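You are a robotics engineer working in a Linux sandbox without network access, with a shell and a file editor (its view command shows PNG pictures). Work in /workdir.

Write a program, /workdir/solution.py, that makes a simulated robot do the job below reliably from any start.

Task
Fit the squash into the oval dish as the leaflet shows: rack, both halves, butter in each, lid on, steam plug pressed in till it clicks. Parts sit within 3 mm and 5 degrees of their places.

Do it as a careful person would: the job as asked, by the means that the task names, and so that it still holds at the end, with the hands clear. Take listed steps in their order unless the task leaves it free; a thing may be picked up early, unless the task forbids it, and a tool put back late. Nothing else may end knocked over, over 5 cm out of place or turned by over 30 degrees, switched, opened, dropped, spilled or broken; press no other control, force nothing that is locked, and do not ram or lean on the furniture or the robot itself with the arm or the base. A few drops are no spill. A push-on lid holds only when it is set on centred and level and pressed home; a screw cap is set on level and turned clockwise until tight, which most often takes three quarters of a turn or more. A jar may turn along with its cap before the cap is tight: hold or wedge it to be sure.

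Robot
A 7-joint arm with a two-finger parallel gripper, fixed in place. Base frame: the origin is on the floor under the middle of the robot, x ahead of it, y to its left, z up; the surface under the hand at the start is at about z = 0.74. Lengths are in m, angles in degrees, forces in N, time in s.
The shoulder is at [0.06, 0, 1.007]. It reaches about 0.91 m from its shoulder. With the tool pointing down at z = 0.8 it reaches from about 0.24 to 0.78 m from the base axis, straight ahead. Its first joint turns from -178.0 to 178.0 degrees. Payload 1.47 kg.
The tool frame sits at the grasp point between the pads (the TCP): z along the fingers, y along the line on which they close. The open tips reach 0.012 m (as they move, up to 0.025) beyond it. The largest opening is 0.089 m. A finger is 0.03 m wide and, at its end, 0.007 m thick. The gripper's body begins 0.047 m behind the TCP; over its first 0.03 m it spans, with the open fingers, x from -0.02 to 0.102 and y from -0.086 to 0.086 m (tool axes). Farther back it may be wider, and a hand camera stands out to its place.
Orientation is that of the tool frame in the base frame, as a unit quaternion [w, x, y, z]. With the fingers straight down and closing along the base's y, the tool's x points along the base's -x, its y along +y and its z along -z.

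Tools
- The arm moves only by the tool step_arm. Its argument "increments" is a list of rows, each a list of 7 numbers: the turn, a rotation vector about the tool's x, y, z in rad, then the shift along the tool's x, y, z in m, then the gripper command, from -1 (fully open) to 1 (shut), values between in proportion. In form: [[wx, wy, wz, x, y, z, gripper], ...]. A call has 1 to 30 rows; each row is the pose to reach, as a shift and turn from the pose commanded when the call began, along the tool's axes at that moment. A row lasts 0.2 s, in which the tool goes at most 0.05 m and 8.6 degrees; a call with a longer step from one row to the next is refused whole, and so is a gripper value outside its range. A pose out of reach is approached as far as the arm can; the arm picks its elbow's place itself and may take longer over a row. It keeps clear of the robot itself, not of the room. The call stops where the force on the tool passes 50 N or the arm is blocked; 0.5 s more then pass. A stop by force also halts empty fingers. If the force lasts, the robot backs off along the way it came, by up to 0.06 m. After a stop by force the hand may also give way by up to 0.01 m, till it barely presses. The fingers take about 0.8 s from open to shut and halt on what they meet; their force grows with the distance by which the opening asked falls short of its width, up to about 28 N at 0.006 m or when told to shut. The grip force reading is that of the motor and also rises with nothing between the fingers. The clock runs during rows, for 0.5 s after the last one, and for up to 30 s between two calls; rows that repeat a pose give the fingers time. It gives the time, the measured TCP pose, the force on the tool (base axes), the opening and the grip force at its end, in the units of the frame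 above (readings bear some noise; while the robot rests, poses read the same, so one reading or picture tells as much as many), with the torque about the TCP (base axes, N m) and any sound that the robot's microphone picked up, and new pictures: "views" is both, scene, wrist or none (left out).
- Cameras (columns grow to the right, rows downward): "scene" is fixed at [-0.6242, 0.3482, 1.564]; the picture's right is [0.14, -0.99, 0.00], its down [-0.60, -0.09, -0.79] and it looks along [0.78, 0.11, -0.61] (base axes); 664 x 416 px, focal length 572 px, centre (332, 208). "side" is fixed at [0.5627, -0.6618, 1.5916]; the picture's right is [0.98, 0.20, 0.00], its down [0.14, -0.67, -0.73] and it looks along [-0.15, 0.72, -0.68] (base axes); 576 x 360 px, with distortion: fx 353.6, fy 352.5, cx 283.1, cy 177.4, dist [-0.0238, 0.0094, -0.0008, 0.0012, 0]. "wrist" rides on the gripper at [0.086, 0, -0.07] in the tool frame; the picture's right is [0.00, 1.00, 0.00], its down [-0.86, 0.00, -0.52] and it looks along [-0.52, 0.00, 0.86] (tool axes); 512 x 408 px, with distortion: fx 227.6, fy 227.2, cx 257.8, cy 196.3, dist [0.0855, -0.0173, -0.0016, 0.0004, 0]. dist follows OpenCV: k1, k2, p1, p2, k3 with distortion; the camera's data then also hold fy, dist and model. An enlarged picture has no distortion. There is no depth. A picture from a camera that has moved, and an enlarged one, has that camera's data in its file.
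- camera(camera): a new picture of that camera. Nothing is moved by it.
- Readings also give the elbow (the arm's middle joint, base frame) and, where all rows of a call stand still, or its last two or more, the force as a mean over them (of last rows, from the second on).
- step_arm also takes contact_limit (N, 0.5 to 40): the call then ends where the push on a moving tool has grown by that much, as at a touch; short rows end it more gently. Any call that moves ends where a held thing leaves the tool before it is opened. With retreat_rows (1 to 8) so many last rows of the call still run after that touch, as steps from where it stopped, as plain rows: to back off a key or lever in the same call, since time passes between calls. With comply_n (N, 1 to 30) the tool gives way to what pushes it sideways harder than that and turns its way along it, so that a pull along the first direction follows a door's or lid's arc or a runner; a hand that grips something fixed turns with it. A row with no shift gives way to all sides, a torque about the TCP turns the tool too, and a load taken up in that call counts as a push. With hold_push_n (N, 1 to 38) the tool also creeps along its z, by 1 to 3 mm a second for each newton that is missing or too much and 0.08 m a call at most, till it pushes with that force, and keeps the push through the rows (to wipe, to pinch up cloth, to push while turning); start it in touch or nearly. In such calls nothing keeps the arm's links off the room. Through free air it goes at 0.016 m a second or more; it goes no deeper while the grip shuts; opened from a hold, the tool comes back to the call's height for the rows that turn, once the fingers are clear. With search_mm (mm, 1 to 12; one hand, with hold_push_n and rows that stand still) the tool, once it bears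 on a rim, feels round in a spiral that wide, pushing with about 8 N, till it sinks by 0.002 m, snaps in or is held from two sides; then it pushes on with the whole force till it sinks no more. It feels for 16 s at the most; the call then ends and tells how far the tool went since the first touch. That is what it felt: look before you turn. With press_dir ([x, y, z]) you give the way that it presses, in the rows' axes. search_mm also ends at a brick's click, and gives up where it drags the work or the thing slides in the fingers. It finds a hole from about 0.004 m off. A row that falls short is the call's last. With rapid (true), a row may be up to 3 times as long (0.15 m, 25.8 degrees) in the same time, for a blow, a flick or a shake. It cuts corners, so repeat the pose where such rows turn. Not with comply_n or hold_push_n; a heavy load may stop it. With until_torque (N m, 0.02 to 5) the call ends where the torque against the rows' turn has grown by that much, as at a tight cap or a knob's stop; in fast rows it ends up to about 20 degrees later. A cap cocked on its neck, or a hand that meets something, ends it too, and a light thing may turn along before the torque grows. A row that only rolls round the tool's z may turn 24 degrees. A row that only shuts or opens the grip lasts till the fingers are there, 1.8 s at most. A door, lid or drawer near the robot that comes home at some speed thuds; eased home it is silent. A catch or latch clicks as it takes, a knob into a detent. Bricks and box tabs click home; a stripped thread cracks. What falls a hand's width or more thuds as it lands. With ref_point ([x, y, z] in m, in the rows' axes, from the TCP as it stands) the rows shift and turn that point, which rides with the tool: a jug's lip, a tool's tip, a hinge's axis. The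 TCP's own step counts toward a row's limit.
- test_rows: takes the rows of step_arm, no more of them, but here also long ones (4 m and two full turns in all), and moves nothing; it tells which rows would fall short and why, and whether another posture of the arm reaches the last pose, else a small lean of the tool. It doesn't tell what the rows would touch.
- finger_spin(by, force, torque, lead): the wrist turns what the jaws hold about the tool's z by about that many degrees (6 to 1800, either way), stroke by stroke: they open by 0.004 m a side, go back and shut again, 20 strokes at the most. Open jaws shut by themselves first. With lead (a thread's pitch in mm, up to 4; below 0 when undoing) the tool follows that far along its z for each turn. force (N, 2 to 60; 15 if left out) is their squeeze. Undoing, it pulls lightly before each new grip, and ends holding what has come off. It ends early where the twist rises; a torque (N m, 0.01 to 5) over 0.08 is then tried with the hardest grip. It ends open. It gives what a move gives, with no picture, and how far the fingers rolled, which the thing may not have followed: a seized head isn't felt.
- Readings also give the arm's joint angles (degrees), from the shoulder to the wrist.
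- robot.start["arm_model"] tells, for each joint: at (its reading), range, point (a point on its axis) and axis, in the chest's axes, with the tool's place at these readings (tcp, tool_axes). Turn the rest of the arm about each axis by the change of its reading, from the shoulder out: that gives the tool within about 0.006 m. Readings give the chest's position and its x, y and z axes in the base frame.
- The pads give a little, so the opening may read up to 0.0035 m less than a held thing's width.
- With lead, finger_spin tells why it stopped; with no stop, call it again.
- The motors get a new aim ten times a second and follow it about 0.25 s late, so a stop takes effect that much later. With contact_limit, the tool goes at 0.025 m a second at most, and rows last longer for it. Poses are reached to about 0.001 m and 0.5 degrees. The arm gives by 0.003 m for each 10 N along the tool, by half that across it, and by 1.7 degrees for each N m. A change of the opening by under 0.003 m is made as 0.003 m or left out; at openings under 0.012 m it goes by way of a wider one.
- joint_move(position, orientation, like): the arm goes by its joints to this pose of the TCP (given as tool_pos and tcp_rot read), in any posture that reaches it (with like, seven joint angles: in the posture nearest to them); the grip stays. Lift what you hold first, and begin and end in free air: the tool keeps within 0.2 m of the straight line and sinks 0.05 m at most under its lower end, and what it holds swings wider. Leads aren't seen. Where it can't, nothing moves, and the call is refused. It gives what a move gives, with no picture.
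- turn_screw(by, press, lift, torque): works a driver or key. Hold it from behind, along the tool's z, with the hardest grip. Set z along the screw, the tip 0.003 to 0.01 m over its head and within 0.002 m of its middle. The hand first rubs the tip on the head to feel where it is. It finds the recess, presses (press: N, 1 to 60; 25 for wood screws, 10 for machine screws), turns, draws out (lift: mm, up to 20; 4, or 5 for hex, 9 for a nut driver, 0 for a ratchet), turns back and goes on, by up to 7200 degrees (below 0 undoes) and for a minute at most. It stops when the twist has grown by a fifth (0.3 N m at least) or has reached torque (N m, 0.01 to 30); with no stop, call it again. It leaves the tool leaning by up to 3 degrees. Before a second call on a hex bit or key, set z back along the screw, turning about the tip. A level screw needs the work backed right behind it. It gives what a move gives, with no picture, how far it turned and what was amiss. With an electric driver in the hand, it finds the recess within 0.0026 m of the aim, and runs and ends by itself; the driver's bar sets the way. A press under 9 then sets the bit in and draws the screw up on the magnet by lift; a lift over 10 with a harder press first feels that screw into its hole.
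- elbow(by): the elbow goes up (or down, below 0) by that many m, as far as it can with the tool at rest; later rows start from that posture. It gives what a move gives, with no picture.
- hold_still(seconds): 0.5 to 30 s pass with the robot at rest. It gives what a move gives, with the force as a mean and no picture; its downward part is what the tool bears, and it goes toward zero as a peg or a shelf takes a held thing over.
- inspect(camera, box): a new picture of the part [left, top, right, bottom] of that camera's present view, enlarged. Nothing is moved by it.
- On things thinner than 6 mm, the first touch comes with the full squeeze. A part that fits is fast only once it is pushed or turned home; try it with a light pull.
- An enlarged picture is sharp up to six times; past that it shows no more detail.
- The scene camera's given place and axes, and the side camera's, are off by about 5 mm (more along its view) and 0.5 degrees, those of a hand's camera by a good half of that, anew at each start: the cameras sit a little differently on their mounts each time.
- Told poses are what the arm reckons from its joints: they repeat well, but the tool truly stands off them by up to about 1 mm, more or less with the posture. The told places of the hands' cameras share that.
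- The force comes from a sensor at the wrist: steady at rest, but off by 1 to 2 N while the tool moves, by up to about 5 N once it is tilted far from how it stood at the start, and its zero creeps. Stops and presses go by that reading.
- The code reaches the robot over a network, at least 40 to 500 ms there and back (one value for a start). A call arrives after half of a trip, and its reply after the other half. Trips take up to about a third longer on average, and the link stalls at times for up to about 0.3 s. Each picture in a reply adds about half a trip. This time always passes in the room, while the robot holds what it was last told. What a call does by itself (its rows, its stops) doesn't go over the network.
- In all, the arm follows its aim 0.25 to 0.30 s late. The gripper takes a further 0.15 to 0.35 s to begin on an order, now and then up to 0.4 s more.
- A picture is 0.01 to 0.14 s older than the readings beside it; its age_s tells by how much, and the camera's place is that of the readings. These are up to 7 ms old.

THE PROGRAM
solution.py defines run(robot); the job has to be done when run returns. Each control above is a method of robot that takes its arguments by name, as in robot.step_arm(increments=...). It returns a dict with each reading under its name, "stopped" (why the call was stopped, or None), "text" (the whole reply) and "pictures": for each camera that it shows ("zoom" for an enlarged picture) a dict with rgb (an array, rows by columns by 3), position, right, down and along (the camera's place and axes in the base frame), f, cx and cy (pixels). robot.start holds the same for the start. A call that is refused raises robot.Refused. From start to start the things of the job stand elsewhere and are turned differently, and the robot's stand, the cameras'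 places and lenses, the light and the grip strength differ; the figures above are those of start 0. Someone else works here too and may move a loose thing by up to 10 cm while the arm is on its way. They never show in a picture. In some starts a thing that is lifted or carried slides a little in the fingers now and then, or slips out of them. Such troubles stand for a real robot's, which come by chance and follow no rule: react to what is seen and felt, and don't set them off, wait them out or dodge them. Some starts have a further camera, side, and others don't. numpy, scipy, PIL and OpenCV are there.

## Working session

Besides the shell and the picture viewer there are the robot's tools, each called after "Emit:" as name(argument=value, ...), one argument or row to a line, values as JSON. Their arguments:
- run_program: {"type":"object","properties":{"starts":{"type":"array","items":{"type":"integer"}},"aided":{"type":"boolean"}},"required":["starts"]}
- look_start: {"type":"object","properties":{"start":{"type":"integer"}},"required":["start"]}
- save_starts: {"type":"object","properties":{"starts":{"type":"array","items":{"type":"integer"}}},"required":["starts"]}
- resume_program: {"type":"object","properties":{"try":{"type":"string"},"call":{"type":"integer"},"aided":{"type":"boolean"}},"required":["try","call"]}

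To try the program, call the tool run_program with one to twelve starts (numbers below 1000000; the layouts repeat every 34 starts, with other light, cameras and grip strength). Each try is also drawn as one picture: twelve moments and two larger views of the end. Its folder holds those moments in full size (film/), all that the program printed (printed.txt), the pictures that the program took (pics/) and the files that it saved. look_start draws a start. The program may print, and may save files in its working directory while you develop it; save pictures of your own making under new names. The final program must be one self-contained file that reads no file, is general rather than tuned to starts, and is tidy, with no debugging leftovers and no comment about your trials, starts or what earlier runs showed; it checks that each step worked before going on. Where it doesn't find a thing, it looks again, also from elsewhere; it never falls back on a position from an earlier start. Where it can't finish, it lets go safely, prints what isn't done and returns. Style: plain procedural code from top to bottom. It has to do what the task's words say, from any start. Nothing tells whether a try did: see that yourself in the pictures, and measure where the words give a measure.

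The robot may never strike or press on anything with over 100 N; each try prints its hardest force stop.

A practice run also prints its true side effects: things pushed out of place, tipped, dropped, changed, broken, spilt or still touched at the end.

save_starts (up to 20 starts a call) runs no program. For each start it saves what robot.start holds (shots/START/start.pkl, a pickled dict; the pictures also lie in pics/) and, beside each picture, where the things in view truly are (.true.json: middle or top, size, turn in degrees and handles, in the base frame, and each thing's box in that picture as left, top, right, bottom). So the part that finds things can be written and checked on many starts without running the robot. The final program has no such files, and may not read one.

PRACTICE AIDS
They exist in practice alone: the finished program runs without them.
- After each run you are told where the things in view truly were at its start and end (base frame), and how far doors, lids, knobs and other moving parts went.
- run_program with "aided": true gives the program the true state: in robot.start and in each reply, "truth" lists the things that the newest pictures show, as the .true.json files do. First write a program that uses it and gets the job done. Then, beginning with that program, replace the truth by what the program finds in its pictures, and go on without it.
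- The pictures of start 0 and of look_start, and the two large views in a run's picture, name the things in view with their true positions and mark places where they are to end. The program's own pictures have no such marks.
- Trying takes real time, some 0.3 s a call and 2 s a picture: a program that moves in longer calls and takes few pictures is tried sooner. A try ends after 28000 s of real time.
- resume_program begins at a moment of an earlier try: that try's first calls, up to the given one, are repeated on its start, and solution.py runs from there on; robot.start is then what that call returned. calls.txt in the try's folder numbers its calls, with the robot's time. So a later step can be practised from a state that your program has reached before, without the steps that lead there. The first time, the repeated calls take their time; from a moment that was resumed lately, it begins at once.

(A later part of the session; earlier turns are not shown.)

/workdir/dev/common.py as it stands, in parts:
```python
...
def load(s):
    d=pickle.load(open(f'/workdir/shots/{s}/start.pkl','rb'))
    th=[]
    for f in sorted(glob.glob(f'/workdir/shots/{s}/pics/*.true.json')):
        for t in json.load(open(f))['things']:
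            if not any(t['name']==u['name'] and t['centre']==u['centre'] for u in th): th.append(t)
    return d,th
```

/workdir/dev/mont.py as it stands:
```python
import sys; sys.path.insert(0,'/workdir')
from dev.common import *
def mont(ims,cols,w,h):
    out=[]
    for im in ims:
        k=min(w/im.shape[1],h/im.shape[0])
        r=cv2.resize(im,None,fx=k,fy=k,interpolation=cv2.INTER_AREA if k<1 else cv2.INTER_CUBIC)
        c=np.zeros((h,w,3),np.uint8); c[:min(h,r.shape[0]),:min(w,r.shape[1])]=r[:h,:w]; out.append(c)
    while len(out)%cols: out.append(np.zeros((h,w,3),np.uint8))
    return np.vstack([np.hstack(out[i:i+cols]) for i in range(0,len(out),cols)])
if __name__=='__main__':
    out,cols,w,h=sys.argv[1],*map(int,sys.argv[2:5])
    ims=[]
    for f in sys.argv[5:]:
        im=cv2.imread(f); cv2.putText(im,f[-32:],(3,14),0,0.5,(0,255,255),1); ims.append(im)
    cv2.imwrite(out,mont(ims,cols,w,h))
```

View /tmp/m1.png

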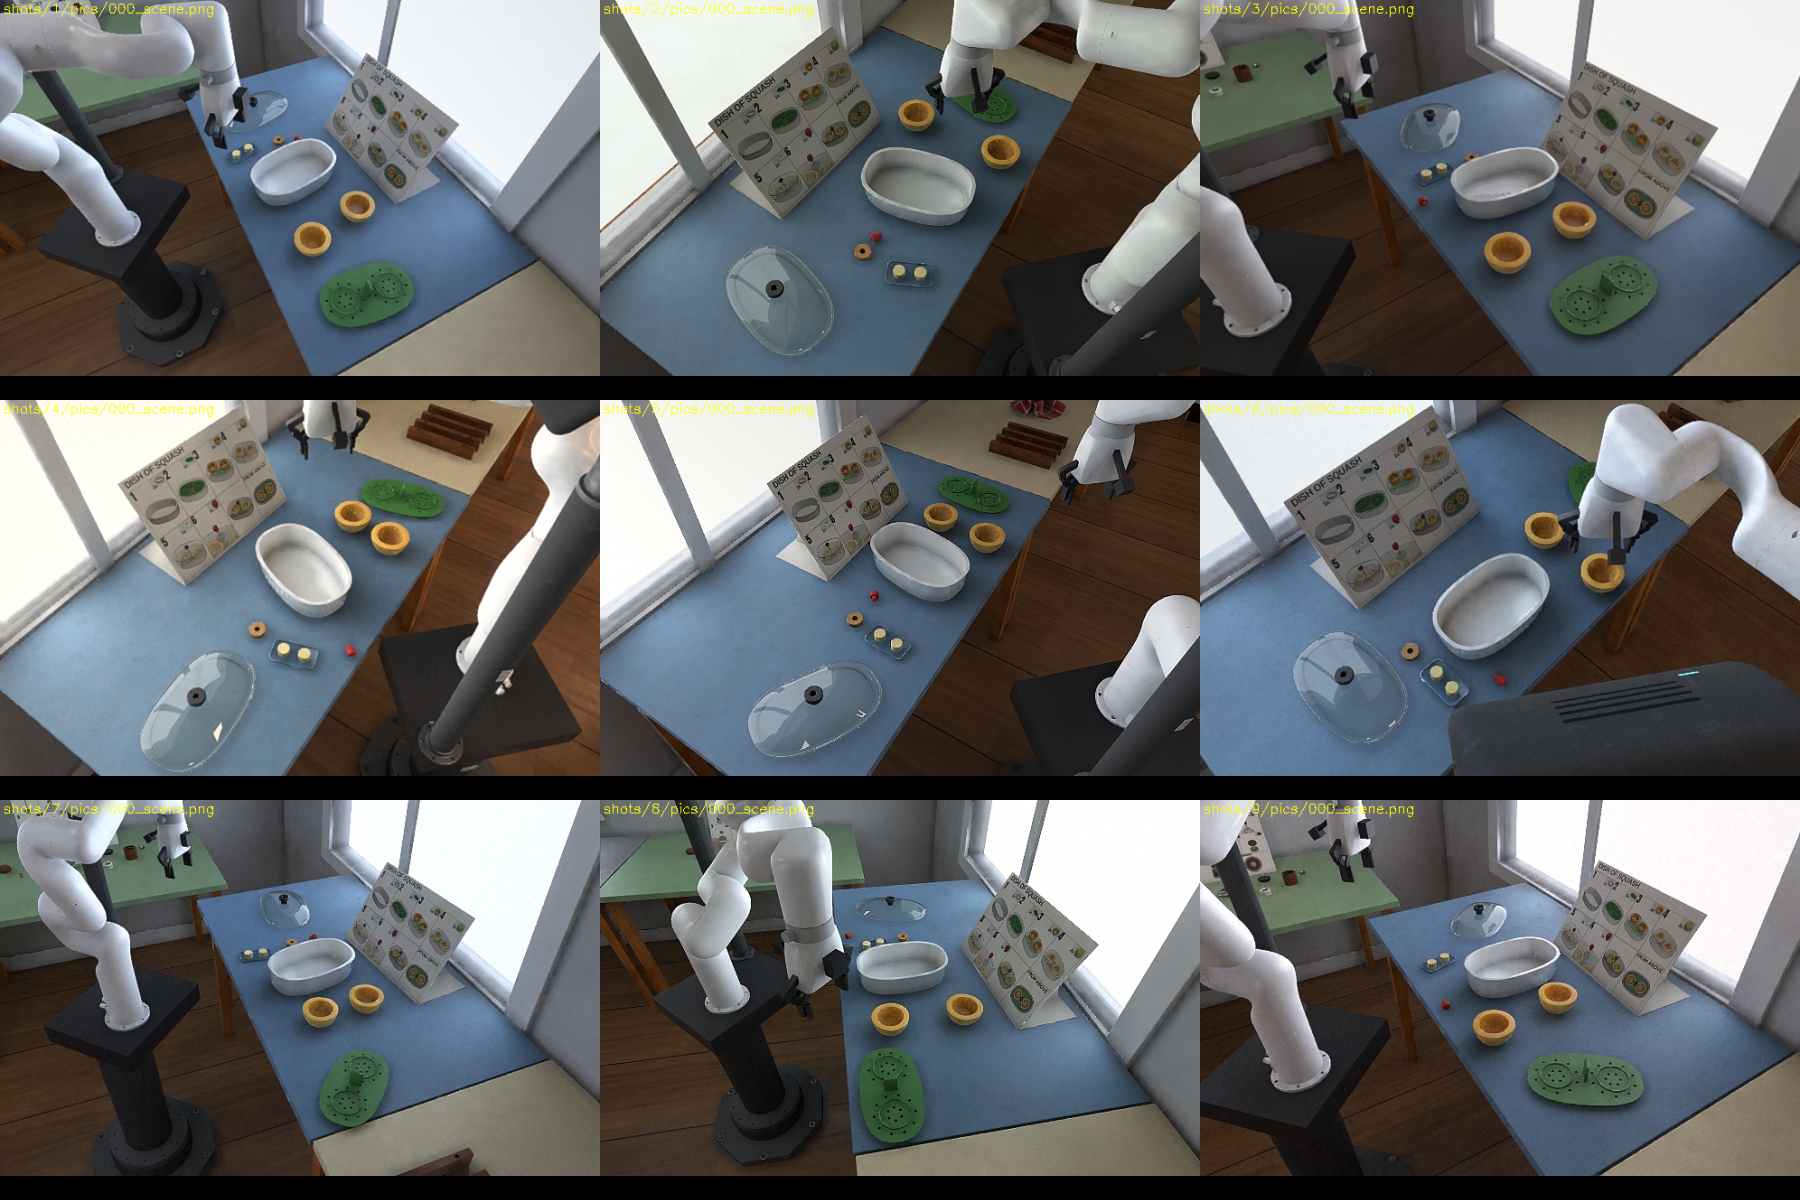

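View /tmp/m2.png

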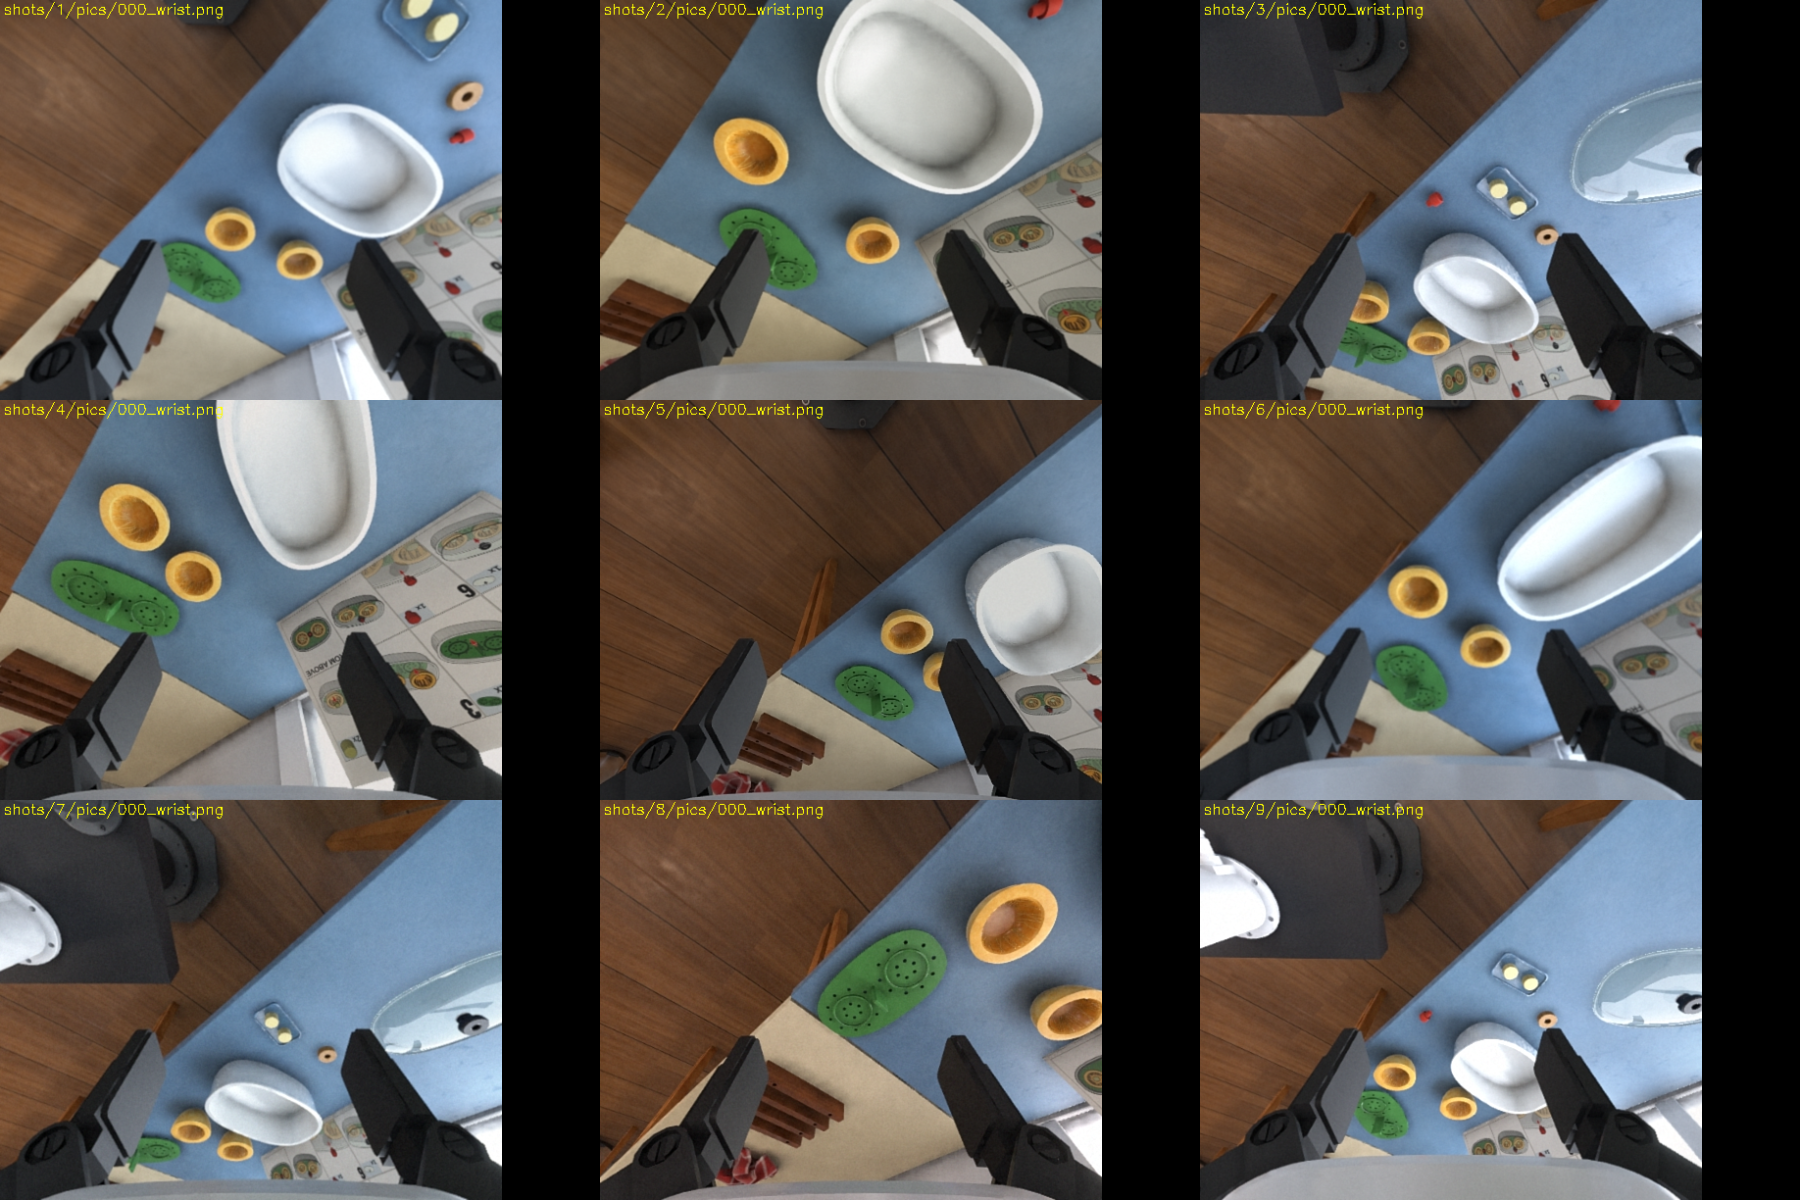

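```bash
cd /workdir; python3 -c "
from dev.common import *
for s in range(40):
    d,th=load(s)
    g=lambda n:[t for t in th if t['name']==n]
    def f(n):
        return ' '.join('(%.2f,%.2f r%.2f y%d t%d)'%(*t['centre'][:2],np.hypot(t['centre'][0]-.06,t['centre'][1]),t['yaw'],t['tilt']) for t in g(n))
    print(s,'rack',f('steaming rack'),'lid',f('domed lid'),'dish',f('oval dish'),'plug',f('steam plug'),'leaf',f('squash leaflet'), set(t['name'] for t in th)-{'steaming rack','domed lid','oval dish','steam plug','squash leaflet','small squash half','herb butter round','butter saucer','plug stand'} or '', len(g('small squash half')), [t['tilt'] for t in g('small squash half')])
"
cat > solution.py <<'E'
import numpy as np
def proj(c,p):
    d=np.array(p)-c['position']
    return c['cx']+c['f']*d@c['right']/(d@c['along']), c['cy']+c['f']*d@c['down']/(d@c['along'])
def run(robot):
    s=robot.start
    print(s['truth'])
    c=s['pictures']['scene']
    robot.inspect(camera='scene',box=[90,5,320,235])
    robot.inspect(camera='scene',box=[90,80,210,160])
    robot.inspect(camera='scene',box=[180,10,300,110])
    robot.inspect(camera='scene',box=[130,130,250,230])
    robot.inspect(camera='scene',box=[210,70,320,170])
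    th=s['truth']
    if isinstance(th,dict): th=th.get('things',th)
    for t in th:
        if t['name']=='squash leaflet': continue
        u,v=proj(c,t['centre']); r=max(t['size'])*330+12
        try:
            q=robot.inspect(camera='scene',box=[int(max(0,u-r)),int(max(0,v-r)),int(min(663,u+r)),int(min(415,v+r))])
            print(t['name'],q['text'],{k:(v.shape if k=='rgb' else v) for k,v in q['pictures']['zoom'].items()})
        except robot.Refused as e: print(e)
E
```

```text
0 rack (0.69,-0.07 r0.64 y153 t0) lid (0.10,0.67 r0.67 y146 t0) dish (0.34,0.32 r0.43 y-40 t0) plug (0.24,0.21 r0.28 y117 t90) leaf (0.62,0.42 r0.70 y-35 t0)  2 [0, 0]
1 rack (0.81,0.04 r0.75 y38 t0) lid (0.23,0.63 r0.65 y61 t0) dish (0.49,0.35 r0.56 y55 t0) plug (0.44,0.53 r0.65 y-63 t90) leaf   2 [0, 0]
2 rack (0.72,0.10 r0.67 y26 t0) lid (0.20,0.74 r0.76 y-150 t0) dish (0.41,0.37 r0.51 y59 t0) plug (0.31,0.50 r0.56 y-73 t90) leaf (0.62,0.63 r0.84 y-48 t0)  2 [0, 0]
3 rack (0.76,0.16 r0.72 y43 t0) lid (0.21,0.72 r0.74 y-81 t0) dish (0.50,0.45 r0.63 y-143 t0) plug (0.30,0.36 r0.43 y-55 t90) leaf   2 [0, 0]
4 rack (0.63,0.01 r0.57 y-120 t0) lid (0.07,0.65 r0.65 y140 t0) dish (0.38,0.37 r0.49 y24 t0) plug (0.14,0.30 r0.31 y8 t90) leaf (0.62,0.57 r0.81 y-49 t0)  2 [0, 0]
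5 rack (0.85,0.08 r0.80 y-139 t0) lid (0.20,0.66 r0.67 y-74 t0) dish (0.55,0.34 r0.60 y35 t0) plug (0.48,0.48 r0.63 y167 t90) leaf   2 [0, 0]
6 rack (0.85,-0.05 r0.79 y18 t0) lid (0.30,0.56 r0.61 y44 t0) dish (0.48,0.25 r0.49 y132 t0) plug (0.31,0.23 r0.34 y60 t90) leaf   2 [0, 0]
7 rack (0.75,0.01 r0.69 y-91 t0) lid (0.22,0.75 r0.77 y125 t0) dish (0.48,0.40 r0.58 y54 t0) plug (0.40,0.60 r0.69 y-133 t90) leaf   2 [0, 0]
8 rack (0.65,0.03 r0.59 y134 t0) lid (0.15,0.71 r0.72 y27 t0) dish (0.43,0.39 r0.54 y47 t0) plug (0.14,0.47 r0.47 y81 t90) leaf   2 [0, 0]
9 rack (0.69,0.14 r0.64 y-170 t0) lid (0.23,0.80 r0.82 y-89 t0) dish (0.44,0.48 r0.61 y45 t0) plug (0.30,0.30 r0.38 y131 t90) leaf   2 [0, 0]
10 rack (0.72,0.06 r0.66 y-121 t0) lid (0.21,0.76 r0.78 y-91 t0) dish (0.35,0.34 r0.45 y136 t0) plug (0.06,0.43 r0.43 y69 t90) leaf   2 [0, 0]
11 rack (0.88,-0.11 r0.82 y137 t0) lid (0.23,0.63 r0.65 y85 t0) dish (0.52,0.29 r0.54 y-49 t0) plug (0.62,0.41 r0.69 y148 t90) leaf   2 [0, 0]
12 rack (0.75,-0.01 r0.69 y47 t0) lid (0.23,0.61 r0.63 y60 t0) dish (0.49,0.36 r0.56 y-128 t0) plug (0.54,0.60 r0.77 y54 t90) leaf   2 [0, 0]
13 rack (0.74,0.08 r0.68 y42 t0) lid (0.14,0.70 r0.70 y173 t0) dish (0.49,0.39 r0.58 y-45 t0) plug (0.56,0.49 r0.71 y-101 t90) leaf   2 [0, 0]
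14 rack (0.88,0.01 r0.82 y-136 t0) lid (0.26,0.60 r0.64 y-162 t0) dish (0.49,0.32 r0.54 y-137 t0) plug (0.64,0.26 r0.63 y64 t90) leaf   2 [0, 0]
15 rack (0.84,-0.00 r0.79 y178 t0) lid (0.18,0.57 r0.58 y-61 t0) dish (0.46,0.23 r0.46 y-44 t0) plug (0.57,0.39 r0.65 y148 t90) leaf   2 [0, 0]
16 rack (0.73,0.03 r0.68 y78 t0) lid (0.23,0.67 r0.69 y135 t0) dish (0.47,0.35 r0.53 y-134 t0) plug (0.40,0.49 r0.60 y-151 t90) leaf   2 [0, 0]
17 rack (0.82,0.09 r0.76 y-18 t0) lid (0.19,0.70 r0.71 y-136 t0) dish (0.44,0.38 r0.54 y54 t0) plug (0.38,0.53 r0.62 y62 t90) leaf   2 [0, 0]
18 rack (0.78,0.06 r0.72 y46 t0) lid (0.18,0.69 r0.70 y-77 t0) dish (0.52,0.46 r0.65 y49 t0) plug (0.38,0.35 r0.47 y-157 t90) leaf   2 [0, 0]
19 rack (0.80,0.00 r0.74 y109 t0) lid (0.20,0.65 r0.67 y-148 t0) dish (0.41,0.32 r0.47 y-47 t0) plug (0.48,0.45 r0.62 y-96 t90) leaf (0.64,0.59 r0.83 y-46 t0)  2 [0, 0]
20 rack (0.70,0.16 r0.66 y40 t0) lid (0.10,0.73 r0.73 y-43 t0) dish (0.43,0.50 r0.62 y-123 t0) plug (0.35,0.28 r0.40 y101 t90) leaf   2 [0, 0]
21 rack (0.67,0.06 r0.62 y41 t0) lid (0.11,0.69 r0.69 y11 t0) dish (0.35,0.32 r0.43 y-39 t0) plug (0.36,0.50 r0.59 y-118 t90) leaf   2 [0, 0]
22 rack (0.69,0.07 r0.64 y-151 t0) lid (0.11,0.69 r0.69 y-101 t0) dish (0.42,0.40 r0.54 y-48 t0) plug (0.44,0.59 r0.70 y169 t90) leaf   2 [0, 0]
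23 rack (0.76,-0.01 r0.70 y-32 t0) lid (0.09,0.64 r0.64 y77 t0) dish (0.43,0.34 r0.50 y139 t0) plug (0.24,0.23 r0.29 y-126 t90) leaf   2 [0, 0]
24 rack (0.70,-0.07 r0.64 y32 t0) lid (0.22,0.62 r0.64 y-116 t0) dish (0.45,0.28 r0.48 y-146 t0) plug (0.38,0.43 r0.53 y-147 t90) leaf   2 [0, 0]
25 rack (0.74,-0.01 r0.68 y64 t0) lid (0.19,0.63 r0.64 y-178 t0) dish (0.49,0.33 r0.55 y-50 t0) plug (0.26,0.35 r0.40 y-81 t90) leaf   2 [0, 0]
26 rack (0.68,0.06 r0.62 y-17 t0) lid (0.06,0.69 r0.70 y-34 t0) dish (0.33,0.38 r0.46 y-39 t0) plug (0.41,0.54 r0.65 y48 t90) leaf   2 [0, 0]
27 rack (0.75,-0.00 r0.69 y-71 t0) lid (0.15,0.69 r0.70 y-68 t0) dish (0.45,0.35 r0.53 y-45 t0) plug (0.31,0.46 r0.53 y132 t90) leaf   2 [0, 0]
28 rack (0.85,0.25 r0.83 y45 t0) lid (0.17,0.67 r0.68 y56 t0) dish (0.42,0.41 r0.55 y-44 t0) plug (0.45,0.56 r0.68 y152 t90) leaf   2 [0, 0]
29 rack (0.68,-0.04 r0.62 y-131 t0) lid (0.10,0.61 r0.61 y143 t0) dish (0.38,0.29 r0.43 y-43 t0) plug (0.39,0.49 r0.59 y147 t90) leaf   2 [0, 0]
30 rack (0.81,0.03 r0.75 y34 t0) lid (0.23,0.69 r0.71 y26 t0) dish (0.49,0.34 r0.55 y-42 t0) plug (0.63,0.47 r0.74 y-30 t90) leaf   2 [0, 0]
31 rack (0.69,0.10 r0.63 y60 t0) lid (0.19,0.82 r0.83 y-25 t0) dish (0.37,0.42 r0.52 y-33 t0) plug (0.28,0.28 r0.36 y-99 t90) leaf   2 [0, 0]
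32 rack (0.74,0.06 r0.68 y170 t0) lid (0.13,0.67 r0.67 y63 t0) dish (0.39,0.37 r0.49 y-44 t0) plug (0.25,0.27 r0.33 y-114 t90) leaf   2 [0, 0]
33 rack (0.74,0.05 r0.69 y-61 t0) lid (0.06,0.66 r0.66 y130 t0) dish (0.36,0.34 r0.45 y-39 t0) plug (0.55,0.37 r0.62 y39 t90) leaf   2 [0, 0]
34 rack (0.69,-0.07 r0.64 y153 t0) lid (0.10,0.67 r0.67 y146 t0) dish (0.34,0.32 r0.43 y-40 t0) plug (0.24,0.21 r0.28 y117 t90) leaf (0.62,0.42 r0.70 y-35 t0)  2 [0, 0]
35 rack (0.81,0.04 r0.75 y38 t0) lid (0.23,0.63 r0.65 y61 t0) dish (0.49,0.35 r0.56 y55 t0) plug (0.44,0.53 r0.65 y-63 t90) leaf   2 [0, 0]
36 rack (0.72,0.10 r0.67 y26 t0) lid (0.20,0.74 r0.76 y-150 t0) dish (0.41,0.37 r0.51 y59 t0) plug (0.31,0.50 r0.56 y-73 t90) leaf   2 [0, 0]
37 rack (0.76,0.16 r0.72 y43 t0) lid (0.21,0.72 r0.74 y-81 t0) dish (0.50,0.45 r0.63 y-143 t0) plug (0.30,0.36 r0.43 y-55 t90) leaf   2 [0, 0]
38 rack (0.63,0.01 r0.57 y-120 t0) lid (0.07,0.65 r0.65 y140 t0) dish (0.38,0.37 r0.49 y24 t0) plug (0.14,0.30 r0.31 y8 t90) leaf   2 [0, 0]
39 rack (0.85,0.08 r0.80 y-139 t0) lid (0.20,0.66 r0.67 y-74 t0) dish (0.55,0.34 r0.60 y35 t0) plug (0.48,0.48 r0.63 y167 t90) leaf   2 [0, 0]
```

Emit:
run_program(
  starts=[6],
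  aided=true,
)

```text
start 6: the program ran to its end; ended at 5 s after 13 calls; force stops 0; side effects: none; picture: runs/003_start6/film.png
truly, at the start (base frame, m): oval dish middle [0.478, 0.249, 0.777], turned 132.0 degrees; steaming rack middle [0.852, -0.05, 0.77], turned 18.0 degrees; small squash half middle [0.567, -0.014, 0.765], turned -114.0 degrees; herb butter round middle [0.29, 0.336, 0.753], turned -46.0 degrees; small squash half middle [0.701, 0.115, 0.765], turned 51.0 degrees; herb butter round middle [0.326, 0.371, 0.753], turned -46.0 degrees; domed lid middle [0.305, 0.558, 0.77], turned 44.0 degrees; steam plug middle [0.31, 0.235, 0.751], turned 60.0 degrees
truly, at the end (base frame, m): oval dish middle [0.478, 0.249, 0.777], turned 132.0 degrees; steaming rack middle [0.852, -0.05, 0.77], turned 18.0 degrees; small squash half middle [0.567, -0.014, 0.765], turned -114.0 degrees; herb butter round middle [0.29, 0.336, 0.753], turned -46.0 degrees; small squash half middle [0.701, 0.115, 0.765], turned 51.0 degrees; herb butter round middle [0.326, 0.371, 0.753], turned -46.0 degrees; domed lid middle [0.305, 0.558, 0.77], turned 44.0 degrees; steam plug middle [0.31, 0.235, 0.751], turned 60.0 degrees
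: array([-0.1297,  0.2468,  1.7909]), 'right': array([-0.0187, -0.9998,  0.    ]), 'down': array([-0.8388,  0.0157, -0.5442]), 'along': array([ 0.5441, -0.0102, -0.839 ]), 'f': 1116.1, 'cx': 345.7, 'cy': 169.9, 'age_s': 0.106, 'rgb': (416, 664, 3)}
steaming rack 2.19 times; it has an f, cx and cy of its own {'position': array([-0.1297,  0.2468,  1.7909]), 'right': array([-0.0187, -0.9998,  0.    ]), 'down': array([-0.8388,  0.0157, -0.5442]), 'along': array([ 0.5441, -0.0102, -0.839 ]), 'f': 1251.2, 'cx': 83.5, 'cy': 453.2, 'age_s': 0.107, 'rgb': (416, 664, 3)}
small squash half 4.57 times; it has an f, cx and cy of its own {'position': array([-0.1297,  0.2468,  1.7909]), 'right': array([-0.0187, -0.9998,  0.    ]), 'down': array([-0.8388,  0.0157, -0.5442]), 'along': array([ 0.5441, -0.0102, -0.839 ]), 'f': 2612.5, 'cx': -186.9, 'cy': 274.3, 'age_s': 0.078, 'rgb': (416, 664, 3)}
herb butter round 9.90 times; it has an f, cx and cy of its own {'position': array([-0.1297,  0.2468,  1.7909]), 'right': array([-0.0187, -0.9998,  0.    ]), 'down': array([-0.8388,  0.0157, -0.5442]), 'along': array([ 0.5441, -0.0102, -0.839 ]), 'f': 5660.3, 'cx': 837.1, 'cy': -891.4, 'age_s': 0.078, 'rgb': (416, 664, 3)}
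small squash half 4.57 times; it has an f, cx and cy of its own {'position': array([-0.1297,  0.2468,  1.7909]), 'right': array([-0.0187, -0.9998,  0.    ]), 'down': array([-0.8388,  0.0157, -0.5442]), 'along': array([ 0.5441, -0.0102, -0.839 ]), 'f': 2612.5, 'cx': 103.4, 'cy': 489.1, 'age_s': 0.125, 'rgb': (416, 664, 3)}
herb butter round 9.90 times; it has an f, cx and cy of its own {'position': array([-0.1297,  0.2468,  1.7909]), 'right': array([-0.0187, -0.9998,  0.    ]), 'down': array([-0.8388,  0.0157, -0.5442]), 'along': array([ 0.5441, -0.0102, -0.839 ]), 'f': 5660.3, 'cx': 1010.5, 'cy': -723.0, 'age_s': 0.116, 'rgb': (416, 664, 3)}
domed lid 1.97 times; it has an f, cx and cy of its own {'position': array([-0.1297,  0.2468,  1.7909]), 'right': array([-0.0187, -0.9998,  0.    ]), 'down': array([-0.8388,  0.0157, -0.5442]), 'along': array([ 0.5441, -0.0102, -0.839 ]), 'f': 1126.7, 'cx': 654.6, 'cy': 7.9, 'age_s': 0.097, 'rgb': (416, 664, 3)}
steam plug 9.90 times; it has an f, cx and cy of its own {'position': array([-0.1297,  0.2468,  1.7909]), 'right': array([-0.0187, -0.9998,  0.    ]), 'down': array([-0.8388,  0.0157, -0.5442]), 'along': array([ 0.5441, -0.0102, -0.839 ]), 'f': 5660.3, 'cx': 322.1, 'cy': -792.4, 'age_s': 0.087, 'rgb': (416, 664, 3)}
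```

```bash
cd /workdir; ls runs/003_start6 runs/003_start6/pics; head -c 1500 runs/003_start6/printed.txt; cat runs/003_start6/calls.txt; python3 dev/mont.py /tmp/m1.png 2 900 570 $(ls runs/003_start6/pics/*zoom*.png | sed -n 2,5p); python3 dev/mont.py /tmp/m2.png 3 664 416 $(ls runs/003_start6/pics/*zoom*.png | sed -n '1p;6,13p')
```

```text
runs/003_start6:
calls.txt
film
film.png
pics
printed.txt
solution.py

runs/003_start6/pics:
000_scene.json
000_scene.png
000_side.json
000_side.png
000_wrist.json
000_wrist.png
001_zoom.json
001_zoom.png
002_zoom.json
002_zoom.png
003_zoom.json
003_zoom.png
004_zoom.json
004_zoom.png
005_zoom.json
005_zoom.png
006_zoom.json
006_zoom.png
007_zoom.json
007_zoom.png
008_zoom.json
008_zoom.png
009_zoom.json
009_zoom.png
010_zoom.json
010_zoom.png
011_zoom.json
011_zoom.png
012_zoom.json
012_zoom.png
013_zoom.json
013_zoom.png
[{'name': 'oval dish', 'centre': [0.478, 0.249, 0.777], 'size': [0.286, 0.182, 0.074], 'yaw': 132.0, 'tilt': 0, 'foot_top_z': [0.74, 0.814]}, {'name': 'steaming rack', 'centre': [0.852, -0.05, 0.77], 'size': [0.251, 0.147, 0.06], 'yaw': 18.0, 'tilt': 0, 'foot_top_z': [0.74, 0.8]}, {'name': 'small squash half', 'centre': [0.567, -0.014, 0.765], 'size': [0.102, 0.102, 0.051], 'yaw': -114.0, 'tilt': 0, 'foot_top_z': [0.74, 0.791]}, {'name': 'herb butter round', 'centre': [0.29, 0.336, 0.753], 'size': [0.028, 0.028, 0.018], 'yaw': -46.0, 'tilt': 0, 'foot_top_z': [0.744, 0.762]}, {'name': 'small squash half', 'centre': [0.701, 0.115, 0.765], 'size': [0.102, 0.102, 0.051], 'yaw': 51.0, 'tilt': 0, 'foot_top_z': [0.74, 0.791]}, {'name': 'herb butter round', 'centre': [0.326, 0.371, 0.753], 'size': [0.028, 0.028, 0.018], 'yaw': -46.0, 'tilt': 0, 'foot_top_z': [0.744, 0.762]}, {'name': 'domed lid', 'centre': [0.305, 0.558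, 0.77], 'size': [0.286, 0.182, 0.061], 'yaw': 44.0, 'tilt': 0, 'foot_top_z': [0.74, 0.801]}, {'name': 'steam plug', 'centre': [0.31, 0.235, 0.751], 'size': [0.022, 0.022, 0.027], 'yaw': 60.0, 'tilt': 90, 'foot_top_z': [0.74, 0.762]}]
oval dish 1.95 times; it has an f, cx and cy of its own {'position': array([-0.1297,  0.2468,  1.7909]), 'right': array([-0.0187, -0.9998,  0.    ]), 'down': array([-0.8388,  0.0157, -0.5442]), 'along': array([ 0.5441, -0.0102, -0.839 ]), 'f': 1116.1, 'cx': 345.7, 'cy': 169.9, 'age_s': 0.106, 'rgb': (416, 664, 3)}
steaming rack 2.19 times1 0.1 s inspect
2 0.5 s inspect
3 0.9 s inspect
4 1.3 s inspect
5 1.7 s inspect
6 2.1 s inspect
7 2.5 s inspect
8 2.9 s inspect
9 3.3 s inspect
10 3.6 s inspect
11 4.0 s inspect
12 4.4 s inspect
13 4.8 s inspect
```

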